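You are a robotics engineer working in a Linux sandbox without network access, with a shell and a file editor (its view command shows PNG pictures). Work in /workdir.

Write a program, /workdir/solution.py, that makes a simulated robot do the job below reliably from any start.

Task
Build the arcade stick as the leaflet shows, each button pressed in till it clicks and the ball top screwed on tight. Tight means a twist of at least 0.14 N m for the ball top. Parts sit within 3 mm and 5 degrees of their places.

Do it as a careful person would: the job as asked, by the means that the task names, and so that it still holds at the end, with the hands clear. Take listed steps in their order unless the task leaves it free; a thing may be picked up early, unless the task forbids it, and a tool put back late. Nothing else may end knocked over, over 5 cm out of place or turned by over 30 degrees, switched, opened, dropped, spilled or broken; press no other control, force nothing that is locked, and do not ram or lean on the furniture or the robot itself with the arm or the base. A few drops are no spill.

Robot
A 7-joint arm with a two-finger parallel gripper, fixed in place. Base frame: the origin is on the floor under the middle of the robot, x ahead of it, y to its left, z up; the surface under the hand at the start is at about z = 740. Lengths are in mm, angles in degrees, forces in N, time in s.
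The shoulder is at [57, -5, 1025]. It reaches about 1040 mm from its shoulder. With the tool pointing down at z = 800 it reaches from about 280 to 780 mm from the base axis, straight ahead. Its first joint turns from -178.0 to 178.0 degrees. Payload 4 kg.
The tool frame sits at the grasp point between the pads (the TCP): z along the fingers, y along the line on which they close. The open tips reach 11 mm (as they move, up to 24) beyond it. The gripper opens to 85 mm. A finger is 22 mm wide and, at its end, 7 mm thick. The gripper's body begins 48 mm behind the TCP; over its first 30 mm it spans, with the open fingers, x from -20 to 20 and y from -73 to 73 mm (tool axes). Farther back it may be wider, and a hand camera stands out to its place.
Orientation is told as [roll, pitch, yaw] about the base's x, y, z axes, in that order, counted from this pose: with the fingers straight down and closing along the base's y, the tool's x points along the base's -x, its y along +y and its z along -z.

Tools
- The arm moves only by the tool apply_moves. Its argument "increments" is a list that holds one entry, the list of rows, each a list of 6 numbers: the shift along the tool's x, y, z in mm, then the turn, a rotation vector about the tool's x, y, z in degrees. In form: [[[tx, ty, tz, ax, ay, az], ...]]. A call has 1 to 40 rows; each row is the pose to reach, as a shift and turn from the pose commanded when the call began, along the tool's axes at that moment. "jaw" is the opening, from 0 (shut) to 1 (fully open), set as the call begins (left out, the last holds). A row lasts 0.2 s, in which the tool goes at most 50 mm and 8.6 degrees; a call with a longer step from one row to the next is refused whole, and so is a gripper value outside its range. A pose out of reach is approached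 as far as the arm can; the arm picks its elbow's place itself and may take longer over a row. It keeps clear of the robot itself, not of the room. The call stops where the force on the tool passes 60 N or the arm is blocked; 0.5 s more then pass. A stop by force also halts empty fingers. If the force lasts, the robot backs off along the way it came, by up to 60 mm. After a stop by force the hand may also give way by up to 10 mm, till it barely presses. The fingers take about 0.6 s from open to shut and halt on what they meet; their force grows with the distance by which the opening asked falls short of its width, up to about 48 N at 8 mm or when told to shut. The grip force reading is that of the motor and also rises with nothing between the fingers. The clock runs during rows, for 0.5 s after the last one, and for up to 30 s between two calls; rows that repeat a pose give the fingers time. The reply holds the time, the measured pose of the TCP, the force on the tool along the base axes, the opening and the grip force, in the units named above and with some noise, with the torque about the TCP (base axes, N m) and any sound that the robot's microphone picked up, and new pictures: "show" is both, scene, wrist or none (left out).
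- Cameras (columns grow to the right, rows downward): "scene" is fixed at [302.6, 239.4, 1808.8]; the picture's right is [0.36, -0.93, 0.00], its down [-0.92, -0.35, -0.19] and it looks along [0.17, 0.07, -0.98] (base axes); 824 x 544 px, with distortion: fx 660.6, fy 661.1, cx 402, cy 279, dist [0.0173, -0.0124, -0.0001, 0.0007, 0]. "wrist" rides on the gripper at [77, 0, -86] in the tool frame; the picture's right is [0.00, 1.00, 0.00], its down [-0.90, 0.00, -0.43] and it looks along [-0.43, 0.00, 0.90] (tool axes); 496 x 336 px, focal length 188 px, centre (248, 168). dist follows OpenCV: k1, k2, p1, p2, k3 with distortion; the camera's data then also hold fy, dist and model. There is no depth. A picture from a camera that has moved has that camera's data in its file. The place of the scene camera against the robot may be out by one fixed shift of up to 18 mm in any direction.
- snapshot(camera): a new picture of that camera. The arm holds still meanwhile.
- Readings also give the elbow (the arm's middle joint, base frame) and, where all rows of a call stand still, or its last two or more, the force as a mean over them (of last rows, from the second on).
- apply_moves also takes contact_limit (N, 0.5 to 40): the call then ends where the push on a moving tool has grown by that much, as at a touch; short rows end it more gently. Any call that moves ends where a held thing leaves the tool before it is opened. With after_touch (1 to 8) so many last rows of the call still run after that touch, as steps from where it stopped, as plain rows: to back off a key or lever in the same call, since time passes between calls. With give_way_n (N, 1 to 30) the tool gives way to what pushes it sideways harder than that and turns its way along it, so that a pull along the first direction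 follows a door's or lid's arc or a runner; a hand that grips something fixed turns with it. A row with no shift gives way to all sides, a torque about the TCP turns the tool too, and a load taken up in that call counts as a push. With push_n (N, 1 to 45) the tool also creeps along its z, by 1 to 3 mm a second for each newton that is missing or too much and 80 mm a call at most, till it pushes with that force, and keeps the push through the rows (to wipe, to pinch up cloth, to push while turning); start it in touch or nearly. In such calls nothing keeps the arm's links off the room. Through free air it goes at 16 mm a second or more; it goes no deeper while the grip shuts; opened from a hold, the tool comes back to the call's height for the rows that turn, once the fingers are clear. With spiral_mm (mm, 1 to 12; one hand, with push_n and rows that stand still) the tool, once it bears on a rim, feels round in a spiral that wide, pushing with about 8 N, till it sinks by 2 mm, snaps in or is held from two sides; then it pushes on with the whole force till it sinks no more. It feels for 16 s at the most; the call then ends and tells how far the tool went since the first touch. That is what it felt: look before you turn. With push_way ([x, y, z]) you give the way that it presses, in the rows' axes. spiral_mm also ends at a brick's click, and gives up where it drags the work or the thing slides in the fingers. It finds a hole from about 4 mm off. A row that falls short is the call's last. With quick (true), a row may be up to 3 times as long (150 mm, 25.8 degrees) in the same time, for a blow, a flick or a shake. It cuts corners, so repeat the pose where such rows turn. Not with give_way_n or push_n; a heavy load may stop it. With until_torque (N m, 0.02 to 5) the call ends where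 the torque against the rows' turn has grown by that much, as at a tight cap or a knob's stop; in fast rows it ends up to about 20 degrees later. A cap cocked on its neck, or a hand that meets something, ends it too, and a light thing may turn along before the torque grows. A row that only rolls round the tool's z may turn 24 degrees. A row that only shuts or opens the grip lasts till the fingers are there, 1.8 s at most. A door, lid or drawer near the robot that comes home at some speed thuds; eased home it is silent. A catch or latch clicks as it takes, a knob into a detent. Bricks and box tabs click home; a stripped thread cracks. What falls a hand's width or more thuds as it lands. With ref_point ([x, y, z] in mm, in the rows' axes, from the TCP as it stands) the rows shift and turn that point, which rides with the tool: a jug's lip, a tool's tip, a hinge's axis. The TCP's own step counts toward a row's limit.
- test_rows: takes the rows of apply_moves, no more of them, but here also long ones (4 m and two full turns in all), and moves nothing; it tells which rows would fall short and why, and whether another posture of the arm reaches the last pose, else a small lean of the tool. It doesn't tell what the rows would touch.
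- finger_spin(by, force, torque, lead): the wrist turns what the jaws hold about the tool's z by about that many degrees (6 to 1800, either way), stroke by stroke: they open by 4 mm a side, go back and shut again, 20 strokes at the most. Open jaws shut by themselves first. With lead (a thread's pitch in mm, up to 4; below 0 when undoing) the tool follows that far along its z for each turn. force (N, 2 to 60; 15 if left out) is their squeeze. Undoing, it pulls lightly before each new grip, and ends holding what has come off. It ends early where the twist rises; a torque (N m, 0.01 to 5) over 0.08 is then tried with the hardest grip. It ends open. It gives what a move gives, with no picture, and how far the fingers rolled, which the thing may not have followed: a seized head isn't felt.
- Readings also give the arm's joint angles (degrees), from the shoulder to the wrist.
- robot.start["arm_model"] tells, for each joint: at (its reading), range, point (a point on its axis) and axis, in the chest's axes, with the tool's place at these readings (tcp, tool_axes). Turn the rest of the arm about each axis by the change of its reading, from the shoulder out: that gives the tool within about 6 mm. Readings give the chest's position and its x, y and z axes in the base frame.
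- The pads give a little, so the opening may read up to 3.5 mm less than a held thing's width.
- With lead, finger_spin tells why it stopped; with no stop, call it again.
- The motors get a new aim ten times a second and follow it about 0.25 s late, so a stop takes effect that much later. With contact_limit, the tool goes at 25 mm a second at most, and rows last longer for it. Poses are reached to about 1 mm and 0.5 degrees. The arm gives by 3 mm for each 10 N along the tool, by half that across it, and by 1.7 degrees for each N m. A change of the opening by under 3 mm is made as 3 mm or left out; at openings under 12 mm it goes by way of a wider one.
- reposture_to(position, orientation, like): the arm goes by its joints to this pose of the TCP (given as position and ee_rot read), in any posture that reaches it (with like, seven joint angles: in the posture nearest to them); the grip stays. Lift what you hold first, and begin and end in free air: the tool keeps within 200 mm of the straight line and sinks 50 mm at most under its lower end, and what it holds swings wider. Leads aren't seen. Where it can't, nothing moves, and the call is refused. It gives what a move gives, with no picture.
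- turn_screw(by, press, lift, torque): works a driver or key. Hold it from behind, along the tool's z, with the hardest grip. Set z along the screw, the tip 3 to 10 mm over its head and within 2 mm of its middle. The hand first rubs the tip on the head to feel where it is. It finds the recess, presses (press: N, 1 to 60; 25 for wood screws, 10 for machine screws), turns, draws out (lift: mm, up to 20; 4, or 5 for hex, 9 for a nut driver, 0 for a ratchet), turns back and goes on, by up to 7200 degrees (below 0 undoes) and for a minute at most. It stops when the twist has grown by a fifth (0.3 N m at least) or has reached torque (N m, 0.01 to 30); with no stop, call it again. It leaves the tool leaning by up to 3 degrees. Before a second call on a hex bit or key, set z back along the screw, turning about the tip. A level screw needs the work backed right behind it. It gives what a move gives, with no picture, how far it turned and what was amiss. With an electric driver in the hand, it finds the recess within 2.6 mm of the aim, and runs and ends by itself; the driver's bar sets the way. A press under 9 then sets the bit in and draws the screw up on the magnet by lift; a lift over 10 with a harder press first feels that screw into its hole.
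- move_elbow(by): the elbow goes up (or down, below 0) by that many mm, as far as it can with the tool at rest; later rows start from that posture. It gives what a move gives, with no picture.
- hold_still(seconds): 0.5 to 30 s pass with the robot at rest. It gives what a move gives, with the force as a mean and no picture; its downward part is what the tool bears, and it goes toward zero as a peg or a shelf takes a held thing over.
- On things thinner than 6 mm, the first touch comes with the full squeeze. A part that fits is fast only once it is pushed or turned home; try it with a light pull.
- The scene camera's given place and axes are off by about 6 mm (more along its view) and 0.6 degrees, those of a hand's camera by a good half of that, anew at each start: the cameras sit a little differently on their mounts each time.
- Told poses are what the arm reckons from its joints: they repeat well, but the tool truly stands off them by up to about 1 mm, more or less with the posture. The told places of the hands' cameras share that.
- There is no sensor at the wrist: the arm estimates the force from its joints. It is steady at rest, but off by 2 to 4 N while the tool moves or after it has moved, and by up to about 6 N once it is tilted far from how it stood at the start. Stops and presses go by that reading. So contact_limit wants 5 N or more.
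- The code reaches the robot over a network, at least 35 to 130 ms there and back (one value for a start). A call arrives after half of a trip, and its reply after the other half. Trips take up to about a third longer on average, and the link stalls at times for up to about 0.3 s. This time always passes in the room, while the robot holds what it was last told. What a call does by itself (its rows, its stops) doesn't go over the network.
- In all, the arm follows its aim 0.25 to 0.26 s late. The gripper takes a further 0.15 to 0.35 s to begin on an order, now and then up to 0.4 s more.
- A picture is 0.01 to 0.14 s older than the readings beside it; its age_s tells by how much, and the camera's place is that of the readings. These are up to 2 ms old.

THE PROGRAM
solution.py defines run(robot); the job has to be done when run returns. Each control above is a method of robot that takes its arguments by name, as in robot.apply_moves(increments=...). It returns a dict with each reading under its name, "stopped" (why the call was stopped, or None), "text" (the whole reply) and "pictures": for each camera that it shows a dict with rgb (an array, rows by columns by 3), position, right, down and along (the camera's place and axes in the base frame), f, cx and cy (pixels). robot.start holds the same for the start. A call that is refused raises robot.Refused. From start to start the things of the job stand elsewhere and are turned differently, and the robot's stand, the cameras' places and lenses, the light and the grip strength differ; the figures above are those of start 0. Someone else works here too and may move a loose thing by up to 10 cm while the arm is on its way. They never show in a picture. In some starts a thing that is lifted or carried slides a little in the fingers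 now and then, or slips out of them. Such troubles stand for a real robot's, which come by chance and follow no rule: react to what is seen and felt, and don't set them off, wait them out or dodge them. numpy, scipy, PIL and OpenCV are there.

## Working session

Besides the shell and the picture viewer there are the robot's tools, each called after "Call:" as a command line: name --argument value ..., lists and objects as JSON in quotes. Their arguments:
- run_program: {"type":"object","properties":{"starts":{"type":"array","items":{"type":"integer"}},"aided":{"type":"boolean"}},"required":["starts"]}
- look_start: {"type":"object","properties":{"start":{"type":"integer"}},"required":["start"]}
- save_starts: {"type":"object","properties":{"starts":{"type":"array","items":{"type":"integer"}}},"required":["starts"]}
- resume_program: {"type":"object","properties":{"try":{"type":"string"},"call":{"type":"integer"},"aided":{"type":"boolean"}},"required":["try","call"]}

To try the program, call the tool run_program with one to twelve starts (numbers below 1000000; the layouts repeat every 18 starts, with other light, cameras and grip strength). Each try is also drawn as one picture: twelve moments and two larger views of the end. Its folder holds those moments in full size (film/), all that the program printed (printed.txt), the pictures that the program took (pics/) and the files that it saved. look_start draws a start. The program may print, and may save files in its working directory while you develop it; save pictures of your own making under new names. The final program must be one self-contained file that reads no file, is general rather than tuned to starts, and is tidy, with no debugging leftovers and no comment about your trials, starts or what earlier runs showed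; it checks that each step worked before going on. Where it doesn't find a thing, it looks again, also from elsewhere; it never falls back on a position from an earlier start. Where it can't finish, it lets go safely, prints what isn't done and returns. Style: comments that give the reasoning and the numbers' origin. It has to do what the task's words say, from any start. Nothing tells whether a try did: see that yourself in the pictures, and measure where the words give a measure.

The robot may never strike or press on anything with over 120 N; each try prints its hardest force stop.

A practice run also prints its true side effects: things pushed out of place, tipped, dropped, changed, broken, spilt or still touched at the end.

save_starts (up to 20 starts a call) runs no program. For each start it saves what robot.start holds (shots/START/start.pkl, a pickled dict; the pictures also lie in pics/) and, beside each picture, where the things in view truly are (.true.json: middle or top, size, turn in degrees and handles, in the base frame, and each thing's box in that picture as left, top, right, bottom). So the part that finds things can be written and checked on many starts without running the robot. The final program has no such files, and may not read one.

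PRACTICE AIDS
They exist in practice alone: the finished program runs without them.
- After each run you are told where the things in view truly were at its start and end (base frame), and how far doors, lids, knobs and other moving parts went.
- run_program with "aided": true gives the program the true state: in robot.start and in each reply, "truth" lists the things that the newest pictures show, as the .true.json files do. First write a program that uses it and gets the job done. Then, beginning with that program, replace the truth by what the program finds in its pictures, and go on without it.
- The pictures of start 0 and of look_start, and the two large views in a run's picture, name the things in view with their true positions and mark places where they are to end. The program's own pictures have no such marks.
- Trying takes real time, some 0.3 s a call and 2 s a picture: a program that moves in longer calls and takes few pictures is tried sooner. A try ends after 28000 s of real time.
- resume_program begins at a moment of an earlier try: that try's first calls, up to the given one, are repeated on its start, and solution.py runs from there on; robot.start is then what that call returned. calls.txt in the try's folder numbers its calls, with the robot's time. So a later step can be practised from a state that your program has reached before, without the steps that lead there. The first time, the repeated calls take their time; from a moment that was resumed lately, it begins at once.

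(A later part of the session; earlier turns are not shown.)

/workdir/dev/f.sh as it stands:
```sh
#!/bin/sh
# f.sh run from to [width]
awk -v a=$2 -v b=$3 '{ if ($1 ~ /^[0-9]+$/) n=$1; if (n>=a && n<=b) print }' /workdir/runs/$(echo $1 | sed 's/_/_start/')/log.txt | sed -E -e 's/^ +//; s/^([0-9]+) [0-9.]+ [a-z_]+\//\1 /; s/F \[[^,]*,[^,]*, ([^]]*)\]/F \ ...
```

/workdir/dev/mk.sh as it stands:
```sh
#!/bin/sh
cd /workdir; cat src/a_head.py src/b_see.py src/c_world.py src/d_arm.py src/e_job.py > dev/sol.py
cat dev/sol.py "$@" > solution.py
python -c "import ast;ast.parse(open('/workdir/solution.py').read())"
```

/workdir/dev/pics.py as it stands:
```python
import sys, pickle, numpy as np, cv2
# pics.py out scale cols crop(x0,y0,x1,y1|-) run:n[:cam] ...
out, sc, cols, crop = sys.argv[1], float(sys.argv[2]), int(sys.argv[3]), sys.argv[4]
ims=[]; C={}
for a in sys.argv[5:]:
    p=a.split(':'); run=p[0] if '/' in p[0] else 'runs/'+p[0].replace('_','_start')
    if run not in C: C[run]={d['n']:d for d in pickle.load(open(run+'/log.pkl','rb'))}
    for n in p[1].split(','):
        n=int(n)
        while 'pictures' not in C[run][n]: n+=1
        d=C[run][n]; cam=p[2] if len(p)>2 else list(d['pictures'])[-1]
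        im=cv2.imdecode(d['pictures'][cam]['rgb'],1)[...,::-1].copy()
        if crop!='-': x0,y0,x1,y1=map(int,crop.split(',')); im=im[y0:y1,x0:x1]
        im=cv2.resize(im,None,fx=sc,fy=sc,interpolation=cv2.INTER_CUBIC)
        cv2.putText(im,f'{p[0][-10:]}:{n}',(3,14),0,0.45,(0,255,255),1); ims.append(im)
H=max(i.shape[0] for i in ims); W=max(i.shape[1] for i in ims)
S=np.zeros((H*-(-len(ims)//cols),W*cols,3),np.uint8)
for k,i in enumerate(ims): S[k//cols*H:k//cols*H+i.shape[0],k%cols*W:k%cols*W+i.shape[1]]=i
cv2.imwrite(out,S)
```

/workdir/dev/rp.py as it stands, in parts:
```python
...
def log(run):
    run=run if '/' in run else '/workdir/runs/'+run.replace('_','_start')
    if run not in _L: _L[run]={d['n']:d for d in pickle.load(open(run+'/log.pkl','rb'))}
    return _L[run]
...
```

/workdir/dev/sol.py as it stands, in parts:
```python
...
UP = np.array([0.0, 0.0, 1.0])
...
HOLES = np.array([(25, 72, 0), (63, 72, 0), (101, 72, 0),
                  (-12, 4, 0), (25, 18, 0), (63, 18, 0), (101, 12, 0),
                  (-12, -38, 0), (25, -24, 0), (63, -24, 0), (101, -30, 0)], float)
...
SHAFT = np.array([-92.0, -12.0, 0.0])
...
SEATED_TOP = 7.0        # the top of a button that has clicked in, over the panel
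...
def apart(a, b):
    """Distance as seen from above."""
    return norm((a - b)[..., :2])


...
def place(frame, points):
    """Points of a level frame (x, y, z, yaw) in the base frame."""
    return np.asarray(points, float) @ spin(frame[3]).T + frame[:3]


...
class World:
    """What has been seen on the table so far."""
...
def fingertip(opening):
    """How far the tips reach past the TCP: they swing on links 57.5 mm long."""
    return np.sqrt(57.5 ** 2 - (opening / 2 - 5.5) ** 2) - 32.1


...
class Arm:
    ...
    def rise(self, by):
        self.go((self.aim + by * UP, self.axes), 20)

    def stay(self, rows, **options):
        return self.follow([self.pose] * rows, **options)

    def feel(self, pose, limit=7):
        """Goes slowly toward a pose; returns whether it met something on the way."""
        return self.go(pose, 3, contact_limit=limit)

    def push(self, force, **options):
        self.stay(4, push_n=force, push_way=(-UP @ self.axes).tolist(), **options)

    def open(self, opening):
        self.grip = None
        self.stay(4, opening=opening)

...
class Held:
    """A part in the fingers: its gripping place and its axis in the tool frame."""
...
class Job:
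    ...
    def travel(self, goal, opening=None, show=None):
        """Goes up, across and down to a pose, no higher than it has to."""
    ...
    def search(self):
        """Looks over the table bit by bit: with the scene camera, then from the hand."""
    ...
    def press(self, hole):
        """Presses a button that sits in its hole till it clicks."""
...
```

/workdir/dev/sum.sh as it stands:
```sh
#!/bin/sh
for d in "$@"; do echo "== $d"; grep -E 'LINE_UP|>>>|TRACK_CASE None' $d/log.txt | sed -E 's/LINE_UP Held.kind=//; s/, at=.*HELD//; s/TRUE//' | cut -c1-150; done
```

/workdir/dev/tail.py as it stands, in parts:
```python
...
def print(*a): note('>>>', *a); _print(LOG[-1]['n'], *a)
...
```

Call:
run_program --starts '[108,110,121,122,123,16,125,109,111,46]' --aided true

```text
start 108: the program ran to its end; ended at 431 s after 228 calls; force stops 0; side effects: none; picture: runs/020_start108/film.png
truly, at the start (base frame, mm): arcade stick case middle [431.0, 389.0, 784.0], turned -45.0 degrees; shaft sleeve middle [300.0, 571.0, 753.0], turned -16.0 degrees; dust washer middle [200.0, 605.0, 762.0], turned -34.0 degrees; red button middle [649.0, 252.0, 752.0], turned -152.0 degrees; yellow button middle [598.0, 150.0, 752.0], turned -161.0 degrees; green button middle [300.0, 298.0, 752.0], turned -178.0 degrees; blue button middle [610.0, 430.0, 752.0], turned -131.0 degrees; green button middle [710.0, 65.0, 752.0], turned 45.0 degrees; blue button middle [562.0, 228.0, 752.0], turned 105.0 degrees; red button middle [662.0, 90.0, 752.0], turned 37.0 degrees; yellow button middle [480.0, 170.0, 752.0], turned -42.0 degrees; white button middle [64.0, 520.0, 752.0], turned -131.0 degrees; white button middle [358.0, 666.0, 752.0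], turned -122.0 degrees; white button middle [227.0, 373.0, 752.0], turned -79.0 degrees; ball top middle [267.0, 697.0, 757.0], turned -1.0 degrees; peg block middle [200.0, 605.0, 752.0], turned -34.0 degrees
truly, at the end (base frame, mm): arcade stick case middle [431.0, 389.0, 784.0], turned -45.0 degrees; shaft sleeve middle [300.0, 571.0, 753.0], turned -16.0 degrees; dust washer middle [200.0, 605.0, 762.0], turned -34.0 degrees; red button middle [426.0, 400.0, 787.0], turned -128.0 degrees; yellow button middle [598.0, 150.0, 752.0], turned -161.0 degrees; green button middle [488.0, 357.0, 787.0], turned 87.0 degrees; blue button middle [511.0, 326.0, 787.0], turned 160.0 degrees; green button middle [397.0, 369.0, 798.0], turned 73.0 degrees; blue button middle [562.0, 228.0, 752.0], turned 105.0 degrees; red button middle [662.0, 90.0, 752.0], turned 37.0 degrees; yellow button middle [462.0, 384.0, 787.0], turned -104.0 degrees; white button middle [554.0, 369.0, 787.0], turned 124.0 degrees; white button middle [527.0, 395.0, 787.0], turned 154.0 degrees; white button middle [500.0, 422.0, 787.0], turned -100.0 degrees; ball top middle [267.0, 697.0, 757.0], turned -1.0 degrees; peg block middle [200.0, 605.0, 752.0], turned -34.0 degrees
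150 button 8 (green): the button did not click
161 button 8 (green): the button did not click
172 button 8 (green): the button did not click
183 button 8 (green): the button did not click
194 button 8 (green): the button did not click
205 button 8 (green): the button did not click
216 button 8 (green): the button did not click
227 button 8 (green): the button did not click
227 Stopped: button 8 (green) failed 8 times.
228 Not done: button 8 (green), button 9 (blue), button 10 (red), button 11 (yellow), the sleeve, the washer, the ball top.

start 110: the program ran to its end; ended at 804 s after 276 calls; force stops 0; side effects: none; picture: runs/020_start110/film.png
truly, at the start (base frame, mm): arcade stick case middle [396.0, 424.0, 784.0], turned -45.0 degrees; shaft sleeve middle [336.0, 680.0, 753.0], turned 63.0 degrees; dust washer middle [224.0, 656.0, 762.0], turned -57.0 degrees; red button middle [590.0, 181.0, 752.0], turned 6.0 degrees; yellow button middle [717.0, 305.0, 752.0], turned -6.0 degrees; green button middle [627.0, 389.0, 752.0], turned 152.0 degrees; blue button middle [499.0, 530.0, 752.0], turned -158.0 degrees; green button middle [520.0, 202.0, 752.0], turned -92.0 degrees; blue button middle [735.0, 234.0, 752.0], turned 69.0 degrees; red button middle [601.0, 321.0, 752.0], turned 8.0 degrees; yellow button middle [494.0, 101.0, 752.0], turned -139.0 degrees; white button middle [342.0, 273.0, 752.0], turned -165.0 degrees; white button middle [291.0, 322.0, 752.0], turned 108.0 degrees; white button middle [66.0, 543.0, 752.0], turned 172.0 degrees; ball top middle [119.0, 730.0, 757.0], turned -35.0 degrees
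truly, at the end (base frame, mm): arcade stick case middle [426.0, 417.0, 784.0], turned -44.0 degrees; shaft sleeve middle [352.0, 472.0, 805.0], turned 48.0 degrees; dust washer middle [352.0, 472.0, 793.0], turned -73.0 degrees; red button middle [454.0, 356.0, 787.0], turned -15.0 degrees; yellow button middle [456.0, 413.0, 787.0], turned -27.0 degrees; green button middle [484.0, 386.0, 787.0], turned 105.0 degrees; blue button middle [507.0, 356.0, 787.0], turned -143.0 degrees; green button middle [391.0, 398.0, 787.0], turned -71.0 degrees; blue button middle [427.0, 382.0, 787.0], turned 66.0 degrees; red button middle [420.0, 428.0, 787.0], turned 90.0 degrees; yellow button middle [478.0, 325.0, 787.0], turned -63.0 degrees; white button middle [521.0, 425.0, 787.0], turned 138.0 degrees; white button middle [494.0, 452.0, 787.0], turned 108.0 degrees; white button middle [548.0, 399.0, 787.0], turned 73.0 degrees; ball top middle [351.0, 472.0, 836.0], turned -79.0 degrees; peg block middle [224.0, 656.0, 752.0], turned -57.0 degrees
276 The arcade stick is built.

start 121: the program ran to its end; ended at 858 s after 308 calls; force stops 0; side effects: none; picture: runs/020_start121/film.png
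truly, at the start (base frame, mm): arcade stick case middle [502.0, 460.0, 784.0], turned -45.0 degrees; shaft sleeve middle [177.0, 685.0, 753.0], turned -153.0 degrees; dust washer middle [314.0, 672.0, 762.0], turned -47.0 degrees; red button middle [678.0, 136.0, 752.0], turned -170.0 degrees; yellow button middle [612.0, 584.0, 752.0], turned 15.0 degrees; green button middle [490.0, 253.0, 752.0], turned 95.0 degrees; blue button middle [702.0, 72.0, 752.0], turned 49.0 degrees; green button middle [789.0, 315.0, 752.0], turned 146.0 degrees; blue button middle [670.0, 338.0, 752.0], turned 101.0 degrees; red button middle [574.0, 187.0, 752.0], turned 130.0 degrees; yellow button middle [662.0, 513.0, 752.0], turned -30.0 degrees; white button middle [543.0, 648.0, 752.0], turned -170.0 degrees; white button middle [422.0, 695.0, 752.0], turned 177.0 degrees; white button middle [304.0, 557.0, 752.0], turned 174.0 degrees; ball top middle [344.0, 757.0, 757.0], turned 128.0 degrees; peg block middle [314.0, 672.0, 752.0], turned -47.0 degrees
truly, at the end (base frame, mm): arcade stick case middle [501.0, 459.0, 784.0], turned -45.0 degrees; shaft sleeve middle [427.0, 515.0, 805.0], turned -161.0 degrees; dust washer middle [427.0, 514.0, 793.0], turned -53.0 degrees; red button middle [529.0, 398.0, 787.0], turned -135.0 degrees; yellow button middle [552.0, 367.0, 787.0], turned 55.0 degrees; green button middle [559.0, 428.0, 787.0], turned 34.0 degrees; blue button middle [502.0, 424.0, 787.0], turned 59.0 degrees; green button middle [466.0, 440.0, 787.0], turned 167.0 degrees; blue button middle [582.0, 397.0, 787.0], turned -162.0 degrees; red button middle [496.0, 470.0, 787.0], turned 163.0 degrees; yellow button middle [532.0, 454.0, 787.0], turned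 -70.0 degrees; white button middle [570.0, 493.0, 787.0], turned 176.0 degrees; white button middle [624.0, 439.0, 787.0], turned 105.0 degrees; white button middle [597.0, 466.0, 787.0], turned 177.0 degrees; ball top middle [427.0, 515.0, 836.0], turned 77.0 degrees; peg block middle [314.0, 672.0, 752.0], turned -47.0 degrees
247 the washer: the washer does not lie flat round the shaft
269 the washer: no washer part is to be seen
308 The arcade stick is built.

start 122: the program ran to its end; ended at 824 s after 298 calls; force stops 0; side effects: none; picture: runs/020_start122/film.png
truly, at the start (base frame, mm): arcade stick case middle [396.0, 424.0, 784.0], turned -45.0 degrees; shaft sleeve middle [107.0, 665.0, 753.0], turned 27.0 degrees; dust washer middle [235.0, 672.0, 762.0], turned -56.0 degrees; red button middle [464.0, 157.0, 752.0], turned -128.0 degrees; yellow button middle [284.0, 312.0, 752.0], turned 179.0 degrees; green button middle [728.0, 371.0, 752.0], turned -169.0 degrees; blue button middle [348.0, 256.0, 752.0], turned 109.0 degrees; green button middle [565.0, 292.0, 752.0], turned 58.0 degrees; blue button middle [669.0, 420.0, 752.0], turned -111.0 degrees; red button middle [702.0, 119.0, 752.0], turned 154.0 degrees; yellow button middle [632.0, 267.0, 752.0], turned -128.0 degrees; white button middle [153.0, 551.0, 752.0], turned 179.0 degrees; white button middle [233.0, 374.0, 752.0], turned 126.0 degrees; white button middle [135.0, 483.0, 752.0], turned 43.0 degrees; ball top middle [229.0, 841.0, 756.0], turned 128.0 degrees; peg block middle [235.0, 672.0, 752.0], turned -56.0 degrees
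truly, at the end (base frame, mm): arcade stick case middle [396.0, 424.0, 784.0], turned -45.0 degrees; shaft sleeve middle [322.0, 481.0, 805.0], turned -1.0 degrees; dust washer middle [322.0, 482.0, 793.0], turned -71.0 degrees; red button middle [390.0, 435.0, 787.0], turned -92.0 degrees; yellow button middle [426.0, 419.0, 787.0], turned 124.0 degrees; green button middle [360.0, 406.0, 787.0], turned -152.0 degrees; blue button middle [475.0, 361.0, 787.0], turned 171.0 degrees; green button middle [453.0, 392.0, 787.0], turned -6.0 degrees; blue button middle [396.0, 389.0, 787.0], turned -133.0 degrees; red button middle [423.0, 363.0, 787.0], turned -144.0 degrees; yellow button middle [446.0, 331.0, 787.0], turned -60.0 degrees; white button middle [518.0, 403.0, 787.0], turned 84.0 degrees; white button middle [464.0, 457.0, 787.0], turned 107.0 degrees; white button middle [491.0, 430.0, 787.0], turned -59.0 degrees; ball top middle [322.0, 481.0, 836.0], turned 78.0 degrees; peg block middle [235.0, 672.0, 752.0], turned -56.0 degrees
106 button 6 (green): the fingers missed the green part
298 The arcade stick is built.

start 123: the program ran to its end; ended at 1170 s after 435 calls; force stops 0; side effects: none; picture: runs/020_start123/film.png
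truly, at the start (base frame, mm): arcade stick case middle [537.0, 354.0, 784.0], turned -45.0 degrees; shaft sleeve middle [261.0, 463.0, 753.0], turned 74.0 degrees; dust washer middle [389.0, 586.0, 762.0], turned -48.0 degrees; red button middle [572.0, 100.0, 752.0], turned 102.0 degrees; yellow button middle [778.0, 229.0, 752.0], turned -118.0 degrees; green button middle [756.0, 109.0, 752.0], turned -132.0 degrees; blue button middle [590.0, 523.0, 752.0], turned 82.0 degrees; green button middle [669.0, 35.0, 752.0], turned 36.0 degrees; blue button middle [637.0, 138.0, 752.0], turned -1.0 degrees; red button middle [796.0, -17.0, 752.0], turned -54.0 degrees; yellow button middle [863.0, 74.0, 752.0], turned 53.0 degrees; white button middle [316.0, 512.0, 752.0], turned 137.0 degrees; white button middle [538.0, 617.0, 752.0], turned 119.0 degrees; white button middle [422.0, 716.0, 752.0], turned -57.0 degrees; ball top middle [232.0, 646.0, 757.0], turned 13.0 degrees
truly, at the end (base frame, mm): arcade stick case middle [537.0, 354.0, 784.0], turned -45.0 degrees; shaft sleeve middle [464.0, 410.0, 805.0], turned 47.0 degrees; dust washer middle [465.0, 410.0, 793.0], turned -62.0 degrees; red button middle [532.0, 365.0, 787.0], turned 128.0 degrees; yellow button middle [568.0, 349.0, 787.0], turned -133.0 degrees; green button middle [595.0, 322.0, 787.0], turned -163.0 degrees; blue button middle [617.0, 291.0, 787.0], turned -39.0 degrees; green button middle [502.0, 335.0, 787.0], turned 75.0 degrees; blue button middle [538.0, 319.0, 787.0], turned 2.0 degrees; red button middle [565.0, 292.0, 787.0], turned 39.0 degrees; yellow button middle [588.0, 261.0, 787.0], turned 19.0 degrees; white button middle [660.0, 333.0, 787.0], turned 159.0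 degrees; white button middle [606.0, 387.0, 787.0], turned 100.0 degrees; white button middle [633.0, 360.0, 787.0], turned -119.0 degrees; ball top middle [464.0, 410.0, 836.0], turned -11.0 degrees; peg block middle [389.0, 586.0, 752.0], turned -48.0 degrees
34 button 2 (white): the part slipped out of the fingers
75 button 3 (white): the fingers missed the white part
88 button 3 (white): the fingers missed the white part
102 button 3 (white): the fingers missed the white part
129 button 3 (white): the part slipped out of the fingers
152 button 3 (white): no white part is to be seen
334 button 11 (yellow): the part slipped out of the fingers
435 The arcade stick is built.

start 16: the program ran to its end; ended at 918 s after 314 calls; force stops 0; side effects: none; picture: runs/020_start16/film.png
truly, at the start (base frame, mm): arcade stick case middle [446.0, 408.0, 784.0], turned -33.0 degrees; shaft sleeve middle [111.0, 680.0, 753.0], turned 174.0 degrees; dust washer middle [262.0, 686.0, 762.0], turned -56.0 degrees; red button middle [526.0, 194.0, 752.0], turned -13.0 degrees; yellow button middle [572.0, 142.0, 752.0], turned 123.0 degrees; green button middle [626.0, 495.0, 752.0], turned -34.0 degrees; blue button middle [704.0, 227.0, 752.0], turned 129.0 degrees; green button middle [643.0, 92.0, 752.0], turned -32.0 degrees; blue button middle [708.0, 71.0, 752.0], turned 70.0 degrees; red button middle [669.0, 281.0, 752.0], turned 86.0 degrees; yellow button middle [618.0, 192.0, 752.0], turned 103.0 degrees; white button middle [243.0, 544.0, 752.0], turned 32.0 degrees; white button middle [357.0, 723.0, 752.0], turned 23.0 degrees; white button middle [200.0, 604.0, 752.0], turned -50.0 degrees; ball top middle [139.0, 545.0, 757.0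], turned -69.0 degrees
truly, at the end (base frame, mm): arcade stick case middle [446.0, 408.0, 784.0], turned -33.0 degrees; shaft sleeve middle [362.0, 448.0, 805.0], turned 144.0 degrees; dust washer middle [363.0, 447.0, 793.0], turned -72.0 degrees; red button middle [438.0, 418.0, 787.0], turned -19.0 degrees; yellow button middle [514.0, 328.0, 787.0], turned 31.0 degrees; green button middle [509.0, 389.0, 787.0], turned -78.0 degrees; blue button middle [537.0, 363.0, 787.0], turned 87.0 degrees; green button middle [415.0, 383.0, 787.0], turned 8.0 degrees; blue button middle [454.0, 374.0, 787.0], turned 79.0 degrees; red button middle [486.0, 354.0, 787.0], turned 151.0 degrees; yellow button middle [477.0, 410.0, 787.0], turned 100.0 degrees; white button middle [506.0, 455.0, 787.0], turned -4.0 degrees; white button middle [570.0, 413.0, 787.0], turned -45.0 degrees; white button middle [538.0, 434.0, 787.0], turned -133.0 degrees; ball top middle [362.0, 448.0, 836.0], turned -93.0 degrees; peg block middle [262.0, 686.0, 752.0], turned -56.0 degrees
314 The arcade stick is built.

start 125: the program ran to its end; ended at 810 s after 275 calls; force stops 0; side effects: none; picture: runs/020_start125/film.png
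truly, at the start (base frame, mm): arcade stick case middle [502.0, 389.0, 784.0], turned -45.0 degrees; shaft sleeve middle [157.0, 520.0, 753.0], turned 163.0 degrees; dust washer middle [271.0, 565.0, 762.0], turned -12.0 degrees; red button middle [801.0, 127.0, 752.0], turned 177.0 degrees; yellow button middle [506.0, 191.0, 752.0], turned -148.0 degrees; green button middle [767.0, 196.0, 752.0], turned -172.0 degrees; blue button middle [639.0, 221.0, 752.0], turned -103.0 degrees; green button middle [791.0, 324.0, 752.0], turned -40.0 degrees; blue button middle [688.0, 154.0, 752.0], turned -4.0 degrees; red button middle [770.0, 59.0, 752.0], turned -87.0 degrees; yellow button middle [697.0, 298.0, 752.0], turned 57.0 degrees; white button middle [407.0, 262.0, 752.0], turned -129.0 degrees; white button middle [413.0, 656.0, 752.0], turned 105.0 degrees; white button middle [204.0, 457.0, 752.0], turned -44.0 degrees; ball top middle [193.0, 705.0, 757.0], turned -79.0 degrees
truly, at the end (base frame, mm): arcade stick case middle [502.0, 389.0, 784.0], turned -45.0 degrees; shaft sleeve middle [428.0, 446.0, 805.0], turned 127.0 degrees; dust washer middle [429.0, 446.0, 793.0], turned -34.0 degrees; red button middle [496.0, 400.0, 787.0], turned -145.0 degrees; yellow button middle [532.0, 384.0, 787.0], turned 173.0 degrees; green button middle [467.0, 371.0, 787.0], turned -143.0 degrees; blue button middle [582.0, 326.0, 787.0], turned -154.0 degrees; green button middle [559.0, 357.0, 787.0], turned -75.0 degrees; blue button middle [503.0, 355.0, 787.0], turned -3.0 degrees; red button middle [529.0, 328.0, 787.0], turned -108.0 degrees; yellow button middle [552.0, 297.0, 787.0], turned 30.0 degrees; white button middle [570.0, 422.0, 787.0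], turned -123.0 degrees; white button middle [597.0, 396.0, 787.0], turned 26.0 degrees; white button middle [624.0, 369.0, 787.0], turned -131.0 degrees; ball top middle [428.0, 446.0, 836.0], turned -107.0 degrees; peg block middle [271.0, 565.0, 752.0], turned -12.0 degrees
275 The arcade stick is built.

start 109: the program ran to its end; ended at 813 s after 282 calls; force stops 0; side effects: none; picture: runs/020_start109/film.png
truly, at the start (base frame, mm): arcade stick case middle [431.0, 531.0, 784.0], turned -45.0 degrees; shaft sleeve middle [279.0, 863.0, 753.0], turned 99.0 degrees; dust washer middle [249.0, 799.0, 762.0], turned -42.0 degrees; red button middle [530.0, 641.0, 752.0], turned -122.0 degrees; yellow button middle [281.0, 447.0, 752.0], turned 67.0 degrees; green button middle [643.0, 247.0, 752.0], turned -95.0 degrees; blue button middle [662.0, 384.0, 752.0], turned -124.0 degrees; green button middle [691.0, 294.0, 752.0], turned -126.0 degrees; blue button middle [500.0, 264.0, 752.0], turned 87.0 degrees; red button middle [540.0, 350.0, 752.0], turned -85.0 degrees; yellow button middle [608.0, 418.0, 752.0], turned 4.0 degrees; white button middle [263.0, 655.0, 752.0], turned 40.0 degrees; white button middle [228.0, 612.0, 752.0], turned -154.0 degrees; white button middle [433.0, 792.0, 752.0], turned 94.0 degrees; ball top middle [200.0, 721.0, 757.0], turned 53.0 degrees
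truly, at the end (base frame, mm): arcade stick case middle [431.0, 531.0, 784.0], turned -45.0 degrees; shaft sleeve middle [358.0, 587.0, 805.0], turned 8.0 degrees; dust washer middle [358.0, 587.0, 793.0], turned -58.0 degrees; red button middle [425.0, 542.0, 787.0], turned -113.0 degrees; yellow button middle [461.0, 526.0, 787.0], turned 11.0 degrees; green button middle [396.0, 512.0, 787.0], turned -57.0 degrees; blue button middle [511.0, 468.0, 787.0], turned -53.0 degrees; green button middle [488.0, 499.0, 787.0], turned -33.0 degrees; blue button middle [432.0, 496.0, 787.0], turned 72.0 degrees; red button middle [459.0, 469.0, 787.0], turned -91.0 degrees; yellow button middle [481.0, 438.0, 787.0], turned 133.0 degrees; white button middle [500.0, 564.0, 787.0], turned -8.0 degrees; white button middle [526.0, 537.0, 787.0], turned -162.0 degrees; white button middle [553.0, 510.0, 787.0], turned 76.0 degrees; ball top middle [357.0, 587.0, 836.0], turned 43.0 degrees; peg block middle [249.0, 799.0, 752.0], turned -42.0 degrees
282 The arcade stick is built.

start 111: the program ran to its end; ended at 978 s after 345 calls; force stops 0; side effects: none; picture: runs/020_start111/film.png
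truly, at the start (base frame, mm): arcade stick case middle [499.0, 374.0, 784.0], turned 128.0 degrees; shaft sleeve middle [237.0, 693.0, 753.0], turned 21.0 degrees; dust washer middle [312.0, 602.0, 762.0], turned -40.0 degrees; red button middle [615.0, 207.0, 752.0], turned -107.0 degrees; yellow button middle [686.0, 183.0, 752.0], turned -124.0 degrees; green button middle [594.0, 112.0, 752.0], turned -73.0 degrees; blue button middle [644.0, 70.0, 752.0], turned -3.0 degrees; green button middle [429.0, 201.0, 752.0], turned 112.0 degrees; blue button middle [773.0, 153.0, 752.0], turned 6.0 degrees; red button middle [580.0, 3.0, 752.0], turned -77.0 degrees; yellow button middle [665.0, 253.0, 752.0], turned 88.0 degrees; white button middle [190.0, 604.0, 752.0], turned 37.0 degrees; white button middle [336.0, 278.0, 752.0], turned -34.0 degrees; white button middle [194.0, 529.0, 752.0], turned 58.0 degrees; ball top middle [255.0, 385.0, 757.0], turned -38.0 degrees; peg block middle [312.0, 602.0, 752.0], turned -40.0 degrees
truly, at the end (base frame, mm): arcade stick case middle [501.0, 368.0, 784.0], turned 129.0 degrees; shaft sleeve middle [568.0, 304.0, 805.0], turned -78.0 degrees; dust washer middle [569.0, 305.0, 793.0], turned -78.0 degrees; red button middle [480.0, 432.0, 787.0], turned -94.0 degrees; yellow button middle [471.0, 376.0, 787.0], turned -153.0 degrees; green button middle [538.0, 383.0, 787.0], turned -36.0 degrees; blue button middle [429.0, 439.0, 787.0], turned 97.0 degrees; green button middle [448.0, 406.0, 787.0], turned -164.0 degrees; blue button middle [504.0, 403.0, 787.0], turned -5.0 degrees; red button middle [505.0, 356.0, 787.0], turned -32.0 degrees; yellow button middle [461.0, 466.0, 787.0], turned 135.0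 degrees; white button middle [382.0, 402.0, 787.0], turned 63.0 degrees; white button middle [429.0, 343.0, 787.0], turned -42.0 degrees; white button middle [406.0, 372.0, 787.0], turned 104.0 degrees; ball top middle [568.0, 304.0, 836.0], turned -59.0 degrees; leaflet middle [743.0, 472.0, 873.0], turned -44.0 degrees
69 button 4 (red): the part slipped out of the fingers
97 button 5 (yellow): the fingers missed the yellow part
290 the washer: the washer does not lie flat round the shaft
318 the washer: no washer part is to be seen
345 The arcade stick is built.

start 46: the program ran to its end; ended at 866 s after 293 calls; force stops 0; side effects: none; picture: runs/020_start46/film.png
truly, at the start (base frame, mm): arcade stick case middle [474.0, 456.0, 784.0], turned -166.0 degrees; shaft sleeve middle [145.0, 691.0, 753.0], turned 61.0 degrees; dust washer middle [369.0, 740.0, 762.0], turned -49.0 degrees; red button middle [862.0, 285.0, 752.0], turned -69.0 degrees; yellow button middle [771.0, 161.0, 752.0], turned 176.0 degrees; green button middle [769.0, 471.0, 752.0], turned 40.0 degrees; blue button middle [711.0, 76.0, 752.0], turned 46.0 degrees; green button middle [791.0, 363.0, 752.0], turned -5.0 degrees; blue button middle [571.0, 227.0, 752.0], turned 50.0 degrees; red button middle [652.0, 123.0, 752.0], turned 2.0 degrees; yellow button middle [685.0, 373.0, 752.0], turned -159.0 degrees; white button middle [248.0, 667.0, 752.0], turned 43.0 degrees; white button middle [161.0, 774.0, 752.0], turned -99.0 degrees; white button middle [314.0, 595.0, 752.0], turned 92.0 degrees; ball top middle [236.0, 518.0, 757.0], turned -163.0 degrees
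truly, at the end (base frame, mm): arcade stick case middle [474.0, 456.0, 784.0], turned -166.0 degrees; shaft sleeve middle [561.0, 490.0, 805.0], turned 40.0 degrees; dust washer middle [560.0, 490.0, 793.0], turned -69.0 degrees; red button middle [407.0, 464.0, 787.0], turned -128.0 degrees; yellow button middle [369.0, 460.0, 787.0], turned 132.0 degrees; green button middle [418.0, 423.0, 787.0], turned 6.0 degrees; blue button middle [444.0, 473.0, 787.0], turned 105.0 degrees; green button middle [477.0, 496.0, 787.0], turned 26.0 degrees; blue button middle [379.0, 419.0, 787.0], turned 57.0 degrees; red button middle [487.0, 455.0, 787.0], turned 43.0 degrees; yellow button middle [455.0, 432.0, 787.0], turned -134.0 degrees; white button middle [431.0, 371.0, 787.0], turned 10.0 degrees; white button middle [394.0, 361.0, 787.0], turned -156.0 degrees; white button middle [468.0, 380.0, 787.0], turned 72.0 degrees; ball top middle [561.0, 490.0, 836.0], turned -151.0 degrees; leaflet middle [753.0, 709.0, 873.0], turned -44.0 degrees
264 the washer: the washer does not lie flat round the shaft
293 The arcade stick is built.
```

```bash
cd /workdir; sh dev/f.sh 020_108 134 160 170; grep -h 'press/.*snap\|press/.*click' runs/020_*/log.txt | sed -E 's/.*press\/([a-z]+)\/.*F \[[^,]*,[^,]*, ([^]]*)\].*/\1 \2/' | awk '{printf "%s:%d ", $1, $2}' | cut -c1-1500
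```

```text
134 close_on/feel/go [709.6, 65.4, 775.6] F -1.5 w 47.2  
135 grip/close_on/stay [709.7, 65.3, 776.8] F -1.8 w 32.8  
136 grip/rise/go [709.4, 65.9, 796.3] F -3.9 w 32.8  
GRIP green r 653 [-0.  0.  0.]
137 put_in/line_up/travel [377.9, 353.5, 842.5] F -2.0 w 32.8  
TRACK_CASE [431.1 390.  790.8 -44.9] [-0.   0.2  0.   0. ] 
LINE_UP Held(kind='green', at=array([ 0.5, -0. , 18.9]), axis=array([-0.,  0., -1.])) [-3.  -0.  -0.1] HELD [378.2 353.8 823.6] TRUE green button d=[-0.2  0.2 -2.6] tilt 
138 put_in/travel [396.3, 371.5, 836.7] F -1.7 w 32.8  
139 put_in/feel/go [396.1, 370.9, 824.5] F 1.4 w 32.8  
140 let_go/open/stay [395.2, 371.6, 823.4] F -2.1 w 38.7  
141 let_go/rise/go [395.8, 372.0, 853.6] F -3.5 w 38.7  
142 press/travel [395.2, 371.8, 846.9] F 0.4 w 38.7  
143 press/stay [395.2, 371.8, 846.9] F 0.4 w 0.0  
144 press/feel/go [395.7, 372.2, 837.8] F 0.2 w 0.0 TOUCH
145 press/push/stay [395.9, 372.6, 837.5] F 24.1 w 0.0  
146 press/push/stay [396.0, 372.6, 837.4] F 35.1 w 0.0  
147 press/push/stay [396.0, 372.6, 837.4] F 46.0 w 0.0  
148 press/stay [396.0, 372.6, 837.3] F 46.0 w 0.0  
149 press/go [396.0, 372.6, 837.3] F 53.1 w 0.0  
150 press/rise/go [395.7, 372.2, 862.4] F -3.4 w 0.0  
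>>> button 8 (green): the button did not click
151 rise/go [395.8, 372.0, 902.9] F -3.1 w 0.0  
152 look [395.8, 371.7, 871.0] F -3.0 w 84.8  
SHOWS_BUTTON True (7, 'green')
153 press/travel [396.1, 371.7, 846.8] F -2.5 w 84.8  
154 press/stay [396.1, 371.8, 846.8] F -3.0 w 0.0  
155 press/feel/go [396.3, 371.9, 837.4] F -2.3 w 0.0 TOUCH
156 press/push/stay [396.9, 374.2, 836.8] F 24.4 w 0.0  
157 press/push/stay [396.9, 374.2, 836.7] F 35.8 w 0.0  
158 press/push/stay [396.9, 374.2, 836.6] F 44.2 w 0.0  
159 press/stay [396.9, 374.2, 836.5] F 44.0 w 0.0  
160 press/go [397.0, 374.3, 836.5] F 51.4 w 0.0  
push:34 push:24 push:34 push:23 push:34 push:24 push:23 push:22 push:21 push:22 push:34 push:35 push:35 push:23 push:23 push:23 push:23 push:23 push:34 push:34 push:35 push:34 push:25 push:33 push:22 push:23 push:44 push:35 push:23 push:24 push:33 push:35 push:33 push:23 push:45 push:44 push:35 push:24 push:34 push:23 push:44 push:34 push:44 push:43 push:34 push:33 push:22 push:45 push:34 push:44 push:23 push:35 push:33 push:21 push:24 push:35 push:43 push:34 push:23 push:36 push:23 push:44 push:45 push:45 push:34 push:44 push:34 push:44 push:33 push:44 push:23 push:23 push:44 push:35 push:23 push:22 push:24 push:33 push:23 push:33 push:35 push:35 push:46 push:44 push:35 push:33 push:23 push:34 push:44 push:34 push:45 push:23 push:35 push:35 push:33 push:23 push:34 push:24 push:23 push:23 push:34 push:24 push:33 push:34 push:34 push:34 
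```

```bash
cd /workdir && cat > /tmp/t.py <<'E'
from rp import *
import glob
L=log('020_108')
for n in (137,138,139,140,141,144,147,152,160,227):
    d=L[n]; print(n,d['position'],d['ee_rot'],[(t['centre'],t['tilt'],t['yaw']) for t in d.get('truth',[]) if 'green' in t['name'] and t['centre'][0]<420 and t['centre'][2]>780])
print([ (t['centre'],t['yaw']) for t in L[152]['truth'] if 'case' in t['name']], place(np.array([431,389,792,-45]),HOLES[7]))
for r in sorted(glob.glob('/workdir/runs/020_*')):
    L=log(r); print(r[-4:],[round(d['position'][2]) for n,d in sorted(L.items()) if d['tag'].endswith('press/feel/go')])
E
./py /tmp/t.py | cut -c1-200;  ./py dev/pics.py /tmp/a.png 3 2 170,90,330,230 020_108:137,152 >/dev/null
```

```text
137 [377.9, 353.5, 842.5] [0.0, -0.2, -135.3] [([378.0, 354.0, 821.0], 8, 85.0)]
138 [396.3, 371.5, 836.7] [0.1, -0.1, -134.8] [([396.0, 372.0, 815.0], 8, 85.0)]
139 [396.1, 370.9, 824.5] [0.1, -0.2, -134.9] [([396.0, 371.0, 803.0], 8, 85.0)]
140 [395.2, 371.6, 823.4] [-0.3, -0.1, -134.8] [([397.0, 369.0, 799.0], 26, 84.0)]
141 [395.8, 372.0, 853.6] [-0.3, -0.1, -134.9] [([397.0, 369.0, 799.0], 26, 84.0)]
144 [395.7, 372.2, 837.8] [0.1, -0.2, -134.9] [([397.0, 369.0, 799.0], 26, 84.0)]
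147 [396.0, 372.6, 837.4] [0.1, 0.3, -134.7] [([397.0, 369.0, 799.0], 25, 84.0)]
152 [395.8, 371.7, 871.0] [0.1, 0.0, -132.2] [([397.0, 369.0, 799.0], 22, 84.0)]
160 [397.0, 374.3, 836.5] [-0.2, 0.8, -132.0] [([397.0, 369.0, 799.0], 22, 81.0)]
227 [396.7, 372.4, 864.0] [0.1, 0.2, -132.1] [([397.0, 369.0, 798.0], 19, 73.0)]
[([431.0, 389.0, 784.0], -45.0)] [395.6 370.6 792. ]
t108 [825, 825, 825, 825, 825, 825, 825, 838, 837, 837, 837, 837, 837, 837, 837]
t109 [825, 825, 825, 824, 825, 824, 824, 825, 824, 824, 825]
t110 [825, 825, 824, 824, 825, 825, 825, 825, 825, 825, 825]
t111 [825, 825, 825, 825, 825, 825, 825, 825, 825, 825, 825]
t121 [825, 826, 826, 825, 826, 825, 825, 825, 825, 825, 826]
t122 [826, 826, 826, 826, 826, 826, 826, 826, 826, 826, 826]
t123 [825, 825, 824, 825, 825, 825, 825, 825, 825, 825, 825]
t125 [825, 825, 825, 825, 825, 825, 825, 825, 825, 825, 825]
rt16 [825, 825, 825, 825, 825, 826, 825, 825, 825, 825, 825]
rt46 [825, 825, 825, 825, 825, 825, 825, 825, 825, 825, 825]
```

View /tmp/a.png

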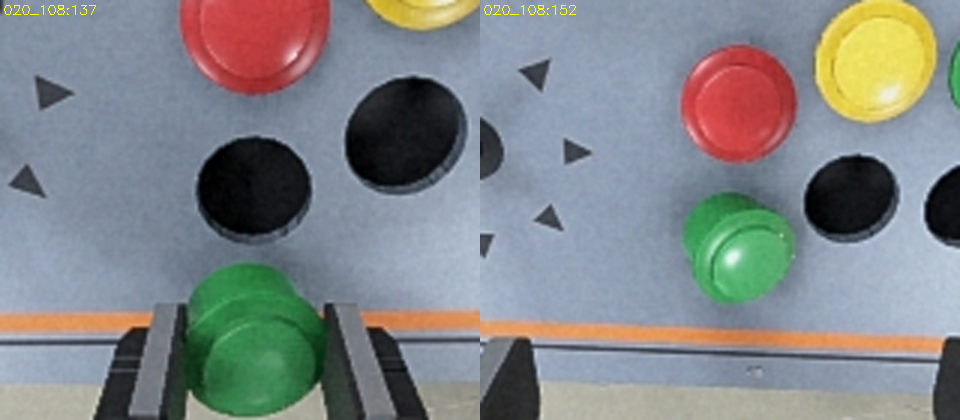

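```bash
cd /workdir && cat > /tmp/t.py <<'E'
from rp import *
import glob,re
L=log('020_108')
for n in range(131,138):
    d=L[n]; print(n,d['tag'][-22:],d['position'],d['gripper_width'],[(t['centre'],t['tilt'],t['yaw']) for t in d.get('truth',[]) if 'green' in t['name'] and apart(np.array(t['centre']),np.array(d['position']))<40])
for g in ('014','020'):
  for r in sorted(glob.glob(f'/workdir/runs/{g}_*')):
    o=[]
    for l in open(r+'/log.txt'):
        m=re.search(r"LINE_UP Held.kind='(white|red|yellow|green|blue)'.*d=\[(.*)\] tilt (\d+)",l)
        if m:
            d=[float(x) for x in m[2].split()]; o.append(f"{d[2]:.0f}"+(f"/{m[3]}" if int(m[3])>1 else '')+(f"/s{np.hypot(*d[:2]):.0f}" if np.hypot(*d[:2])>1.5 else ''))
    print(r[-12:],' '.join(o))
E
./py /tmp/t.py | cut -c1-200
```

```text
131 examine/look_at/travel [712.2, 64.5, 828.0] 85.2 [([710.0, 65.0, 752.0], 0, 45.0)]
132 h/grip/close_on/travel [709.6, 65.7, 821.0] 69.9 [([710.0, 65.0, 752.0], 0, 45.0)]
133 fetch/grip/close_on/go [709.6, 65.8, 810.6] 47.2 [([710.0, 65.0, 752.0], 0, 45.0)]
134 /grip/close_on/feel/go [709.6, 65.4, 775.6] 47.2 [([710.0, 65.0, 752.0], 0, 45.0)]
135 tch/grip/close_on/stay [709.7, 65.3, 776.8] 32.8 [([710.0, 65.0, 752.0], 0, 46.0)]
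136 ton/fetch/grip/rise/go [709.4, 65.9, 796.3] 32.8 [([710.0, 66.0, 772.0], 0, 46.0)]
137 /put_in/line_up/travel [377.9, 353.5, 842.5] 32.8 [([378.0, 354.0, 821.0], 8, 85.0)]
/014_start10 -6 -6 -5 -6 -5/4 -5 -6 -5 -5 -6 -6
/014_start11 -6/5 -6 -9 -6 -6 -6 -7 -5/2 -5/3 -7 -6
/014_start12 -6 -6/s2 -6 -6 -6 -6 -6 -6 -6 -7 -6
/014_start13 -6 -5/2 -5 -5
/014_start14 -4/s2 -3/6 -4 -4/2 -5 -4 -5 -4/2 -5
s/014_start2 -7 -7/s2 -8 -6 -7 -7 -7 -8 -7 -7 -7
s/014_start4 -5 -6 -6 -6 -5 -6 -6 -5 -5 -5 -6
s/014_start5 -6 -6 -7 -7/s2 -6/s2 -5 -6 -6/s2 -7/s2 -7 -7/s2
s/014_start6 -5 -5 -5 -5 -6 -6 -6 -5 -5 -5 -5
s/014_start7 -6/s2 -7 -7 -7 -7 -6 -7/s2 -6/4 -7 -6 -7
s/014_start8 -6 -6 -6 -6 -5/4 -5 -6 -5 -6 -6 -6
s/014_start9 -6/3 -7 -7 -6 -7 -6 -5/5 -6 -6 -7 -6
020_start108 -5 -6 -6 -5 -5 -5 -5/4 -3/8
020_start109 -5 -5 -5 -6 -5 -6 -5 -5 -6 -5/s2 -5
020_start110 -5 -6 -5 -5 -6/s2 -6 -5 -5 -5 -5 -6
020_start111 -6 -4/13/s2 -5/2 -6 -5 -6 -5/4 -6 -5 -6 -6/5
020_start121 -6 -5 -5 -6 -5 -6 -6 -5 -6 -5 -5
020_start122 -6 -6 -6 -7/s2 -6 -6 -6 -6 -6 -6/s2 -6
020_start123 -5 -5 -5 -5 -5 -6 -5 -5 -6 -5/s2 -6
020_start125 -6 -6 -6 -6 -6 -6 -6 -5 -6 -6 -6
/020_start16 -7 -7/2 -7 -7 -8 -7 -7 -8 -8 -7 -7
/020_start46 -6 -6 -6 -6 -6/s2 -6 -6 -6/s2 -6 -5 -6
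```

```bash
cd /workdir && cat > dev/res.py <<'E'
# res.py run n body.py -> dev/r_tail.py : restores the job's state of that call, then runs body(job)
from rp import *
L=log(sys.argv[1]); n=int(sys.argv[2])
s=[d for k,d in sorted(L.items()) if k<=n and 'state' in d][-1]['state']
open('/workdir/dev/r_tail.py','w').write(f'''
def _run(robot):
    job = Job(robot)
    job.mount = np.array({s['mount'].tolist()}); job.tints = {{k: np.array(v) for k, v in {({k:v.tolist() for k,v in s['tints'].items()})}.items()}}
    job.world = World(np.array({s['case'].tolist()})); job.world.leaflet = np.array({s['leaflet'].tolist()}); job.world.filled = {s['filled']}
    body(job)
def tr(job, word, at, r=40):
    return [(t['centre'], t['tilt']) for t in job.robot.truth or [] if word in t['name'] and apart(np.array(t['centre']), at) < r]
'''+open(sys.argv[3]).read())
E
cat > /tmp/body.py <<'E'
def body(job):
    arm=job.arm; top=place(job.world.case,HOLES[7]+SEATED_TOP*UP); axes=arm.axes
    at=top-axes@np.array([0,0,fingertip(0)])
    job.travel((at+24*UP,axes)); arm.stay(3,opening=0); arm.feel((at-12*UP,axes))
    print(arm.at-at,tr(job,'green',top))
    for k in range(2):
        arm.push(9,spiral_mm=7)
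        print(arm.at-at,tr(job,'green',top),arm.reply['text'][:300])
        if arm.at[2]<at[2]+5: break
    arm.rise(30); print(tr(job,'green',top))
    job.press(7); print(tr(job,'green',top))
E
./py dev/res.py 020_108 141 /tmp/body.py && sh dev/mk.sh dev/tail.py dev/r_tail.py
```

```text
(no output)
```

Call:
resume_program --try "020_start108" --call 141 --aided true

```text
start 108: the program ran to its end; ended at 328 s after 10 calls; force stops 0; side effects: none; picture: runs/021_start108/film.png
truly, at the start (base frame, mm): arcade stick case middle [431.0, 389.0, 784.0], turned -45.0 degrees; shaft sleeve middle [300.0, 571.0, 753.0], turned -16.0 degrees; dust washer middle [200.0, 605.0, 762.0], turned -34.0 degrees; red button middle [649.0, 252.0, 752.0], turned -152.0 degrees; yellow button middle [598.0, 150.0, 752.0], turned -161.0 degrees; green button middle [300.0, 298.0, 752.0], turned -178.0 degrees; blue button middle [610.0, 430.0, 752.0], turned -131.0 degrees; green button middle [710.0, 65.0, 752.0], turned 45.0 degrees; blue button middle [562.0, 228.0, 752.0], turned 105.0 degrees; red button middle [662.0, 90.0, 752.0], turned 37.0 degrees; yellow button middle [480.0, 170.0, 752.0], turned -42.0 degrees; white button middle [64.0, 520.0, 752.0], turned -131.0 degrees; white button middle [358.0, 666.0, 752.0], turned -122.0 degrees; white button middle [227.0, 373.0, 752.0], turned -79.0 degrees; ball top middle [267.0, 697.0, 757.0], turned -1.0 degrees; peg block middle [200.0, 605.0, 752.0], turned -34.0 degrees
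truly, at the end (base frame, mm): arcade stick case middle [431.0, 389.0, 784.0], turned -45.0 degrees; shaft sleeve middle [300.0, 571.0, 753.0], turned -16.0 degrees; dust washer middle [200.0, 605.0, 762.0], turned -34.0 degrees; red button middle [426.0, 400.0, 787.0], turned -128.0 degrees; yellow button middle [598.0, 150.0, 752.0], turned -161.0 degrees; green button middle [488.0, 357.0, 787.0], turned 87.0 degrees; blue button middle [511.0, 326.0, 787.0], turned 160.0 degrees; green button middle [396.0, 371.0, 787.0], turned 89.0 degrees; blue button middle [562.0, 228.0, 752.0], turned 105.0 degrees; red button middle [662.0, 90.0, 752.0], turned 37.0 degrees; yellow button middle [462.0, 384.0, 787.0], turned -104.0 degrees; white button middle [554.0, 369.0, 787.0], turned 124.0 degrees; white button middle [527.0, 395.0, 787.0], turned 154.0 degrees; white button middle [500.0, 422.0, 787.0], turned -100.0 degrees; ball top middle [267.0, 697.0, 757.0], turned -1.0 degrees; peg block middle [200.0, 605.0, 752.0], turned -34.0 degrees
3 [ 0.   0.2 14.9] [([397.0, 369.0, 799.0], 26)]
4 [-1.2  0.3  1.9] [([396.0, 371.0, 789.0], 0)] time_s: 319.4
position: [394.8, 371.6, 824.9]
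ee_rot: [-0.1, 0.0, -135.4]
wrist_force: [2.7, 0.4, -0.2]
mean force: [1.64, 1.06, 5.5]
wrist_torque: [-0.15, 0.43, 0.03]
gripper_width: 0.0
grasp_force: 43.0
joint angles: [42.3, 40.4, -8.8, 92.7, 7.6, 47.6, -9.5]
elbow: [265.0, 179.1, 1346.2]
joints al
5 [([396.0, 371.0, 789.0], 0)]
10 [([396.0, 371.0, 787.0], 0)]
```

```bash
cd /workdir && cat > /tmp/t.py <<'E'
from rp import *
for r,a,b in (('020_121',238,253),('020_111',281,296),('020_46',254,270)):
    L=log(r); print(r, place(L[[n for n in L if n<b and 'state' in L[n]][-1]]['state']['case'],SHAFT))
    for n in range(a,b):
        d=L[n]; print(n,d['tag'][-26:],d.get('position'),d.get('wrist_force',[0]*3)[2],d.get('gripper_width'),(d.get('stopped') or '')[:12],[(t['centre'],t['tilt']) for t in d.get('truth',[]) if 'washer' in t['name']])
E
./py /tmp/t.py | cut -c1-140; grep -h -E 'WASHER_SHARE|LINE_UP.*washer' runs/020_start{121,111,46}/log.txt | sed -E 's/at=.*HELD//' | cut -c1-150
```

```text
020_121 [427.7 515.  791. ]
238 n/fetch/grip/close_on/stay [313.6, 671.2, 781.1] 3.0 37.2  [([313.0, 672.0, 762.0], 1)]
239 read_on/fetch/grip/rise/go [313.6, 671.0, 800.6] 2.1 37.2  [([313.0, 672.0, 782.0], 1)]
240 d_on/put_in/line_up/travel [416.3, 494.3, 863.2] 3.4 37.2  [([416.0, 495.0, 844.0], 0)]
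241 er/thread_on/put_in/travel [428.8, 515.8, 856.0] 1.6 37.2  [([429.0, 517.0, 837.0], 0)]
242 r/thread_on/put_in/feel/go [428.9, 516.0, 837.1] 2.3 37.2 stopped in r [([429.0, 517.0, 818.0], 3)]
243 thread_on/put_in/push/stay [428.4, 512.5, 816.5] 7.1 36.8  [([429.0, 514.0, 798.0], 1)]
244 r/thread_on/put_in/feel/go [427.3, 511.5, 816.4] 6.8 36.8  [([427.0, 513.0, 798.0], 2)]
245 thread_on/let_go/open/stay [427.3, 511.5, 816.4] 2.6 46.4  [([427.0, 514.0, 793.0], 0)]
246 r/thread_on/let_go/rise/go [426.2, 504.4, 841.5] 1.7 46.4  [([427.0, 514.0, 793.0], 0)]
247 shaft/look_at_shaft/travel [473.6, 511.7, 852.4] 3.3 85.2  [([427.0, 514.0, 793.0], 0)]
248 recover/rise/go [474.3, 511.0, 892.2] 1.4 85.2  [([427.0, 514.0, 793.0], 0)]
249 t_washer/slide_down/travel [427.3, 514.9, 872.1] 3.4 20.0  [([427.0, 514.0, 793.0], 0)]
250 _washer/slide_down/feel/go [428.1, 515.2, 818.3] 3.0 20.0  [([427.0, 514.0, 793.0], 0)]
251 _washer/slide_down/rise/go [428.1, 515.7, 868.8] 1.0 20.0  [([427.0, 514.0, 793.0], 0)]
252 shaft/look_at_shaft/travel [409.7, 556.1, 852.7] 2.0 84.8  [([427.0, 514.0, 793.0], 0)]
020_111 [567.3 304.4 790.9]
281 _on/fetch/grip/close_on/go [311.5, 601.8, 814.9] 0.3 50.3  [([312.0, 602.0, 762.0], 0)]
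282 etch/grip/close_on/feel/go [311.8, 602.4, 780.2] 1.2 50.3  [([312.0, 602.0, 762.0], 0)]
283 n/fetch/grip/close_on/stay [311.9, 602.4, 780.2] 1.1 36.0  [([312.0, 602.0, 762.0], 0)]
284 read_on/fetch/grip/rise/go [311.5, 601.3, 800.7] 1.0 36.0  [([311.0, 601.0, 782.0], 0)]
285 d_on/put_in/line_up/travel [547.4, 292.7, 860.6] 0.5 36.0  [([547.0, 292.0, 842.0], 0)]
286 er/thread_on/put_in/travel [569.4, 305.7, 855.5] 1.2 36.0  [([569.0, 306.0, 837.0], 0)]
287 r/thread_on/put_in/feel/go [569.7, 305.6, 817.5] -1.3 36.0  [([569.0, 305.0, 799.0], 0)]
288 thread_on/let_go/open/stay [569.6, 305.7, 817.5] -1.4 46.1  [([569.0, 305.0, 793.0], 0)]
289 r/thread_on/let_go/rise/go [569.3, 305.6, 847.9] -1.5 46.1  [([569.0, 305.0, 793.0], 0)]
290 shaft/look_at_shaft/travel [613.5, 305.5, 852.6] 0.0 84.8  [([569.0, 305.0, 793.0], 0)]
291 recover/rise/go [613.0, 305.4, 892.5] -0.6 84.8  [([569.0, 305.0, 793.0], 0)]
292 t_washer/slide_down/travel [567.0, 304.3, 872.4] 0.3 19.6  [([569.0, 305.0, 793.0], 0)]
293 _washer/slide_down/feel/go [567.6, 304.5, 818.3] 2.6 19.6  [([569.0, 305.0, 793.0], 0)]
294 _washer/slide_down/rise/go [567.2, 304.7, 869.1] -0.3 19.6  [([569.0, 305.0, 793.0], 0)]
295 shaft/look_at_shaft/travel [589.4, 343.9, 852.6] 1.6 85.2  [([569.0, 305.0, 793.0], 0)]
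020_46 [560.8 489.8 791.1]
254 etch/grip/close_on/feel/go [369.1, 735.9, 780.0] 2.0 50.0  [([369.0, 740.0, 762.0], 0)]
255 n/fetch/grip/close_on/stay [369.1, 735.9, 779.9] 2.5 37.2  [([371.0, 740.0, 762.0], 0)]
256 read_on/fetch/grip/rise/go [368.3, 735.8, 799.6] 1.0 37.2  [([370.0, 740.0, 782.0], 0)]
257 d_on/put_in/line_up/travel [541.4, 469.7, 861.0] 0.0 37.2  [([544.0, 473.0, 843.0], 0)]
258 er/thread_on/put_in/travel [558.9, 487.4, 854.7] 1.9 37.2  [([562.0, 490.0, 837.0], 0)]
259 r/thread_on/put_in/feel/go [559.6, 488.3, 836.7] 1.7 37.2 stopped in r [([562.0, 491.0, 819.0], 1)]
260 thread_on/put_in/push/stay [555.6, 488.3, 817.5] 3.3 37.2 stopped in r [([559.0, 491.0, 800.0], 1)]
261 r/thread_on/put_in/feel/go [555.9, 488.4, 819.4] 1.9 37.2  [([559.0, 491.0, 802.0], 1)]
262 thread_on/let_go/open/stay [555.9, 488.4, 819.5] 1.8 47.5  [([559.0, 490.0, 793.0], 0)]
263 r/thread_on/let_go/rise/go [556.2, 488.3, 848.6] 0.4 47.5  [([559.0, 490.0, 793.0], 0)]
264 shaft/look_at_shaft/travel [583.5, 451.2, 852.8] 1.7 85.2  [([559.0, 490.0, 793.0], 0)]
265 recover/rise/go [584.2, 450.7, 893.2] -0.1 85.2  [([559.0, 490.0, 793.0], 0)]
266 t_washer/slide_down/travel [560.7, 489.8, 871.7] 1.1 20.5  [([559.0, 490.0, 793.0], 0)]
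267 _washer/slide_down/feel/go [560.6, 489.9, 818.3] 2.1 20.5  [([559.0, 490.0, 793.0], 0)]
268 _washer/slide_down/rise/go [560.8, 490.4, 868.4] 2.0 20.5  [([559.0, 490.0, 793.0], 0)]
269 shaft/look_at_shaft/travel [583.3, 450.8, 853.0] 1.9 85.2  [([559.0, 490.0, 793.0], 0)]
LINE_UP Held(kind='washer',  [416.9 495.2 843.1] TRUE dust washer d=[-0.9 -0.2  0.9] tilt 0 yaw -56.0
WASHER_SHARE 0.67
WASHER_SHARE 0.67
WASHER_SHARE 1.00
LINE_UP Held(kind='washer',  [547.  292.4 841.3] TRUE dust washer d=[ 0.  -0.4  0.7] tilt 0 yaw -77.0
WASHER_SHARE 0.31
WASHER_SHARE 0.31
WASHER_SHARE 1.00
LINE_UP Held(kind='washer',  [544.5 472.9 842.2] TRUE dust washer d=[-0.5  0.1  0.8] tilt 0 yaw -70.0
WASHER_SHARE 0.67
WASHER_SHARE 1.00
```

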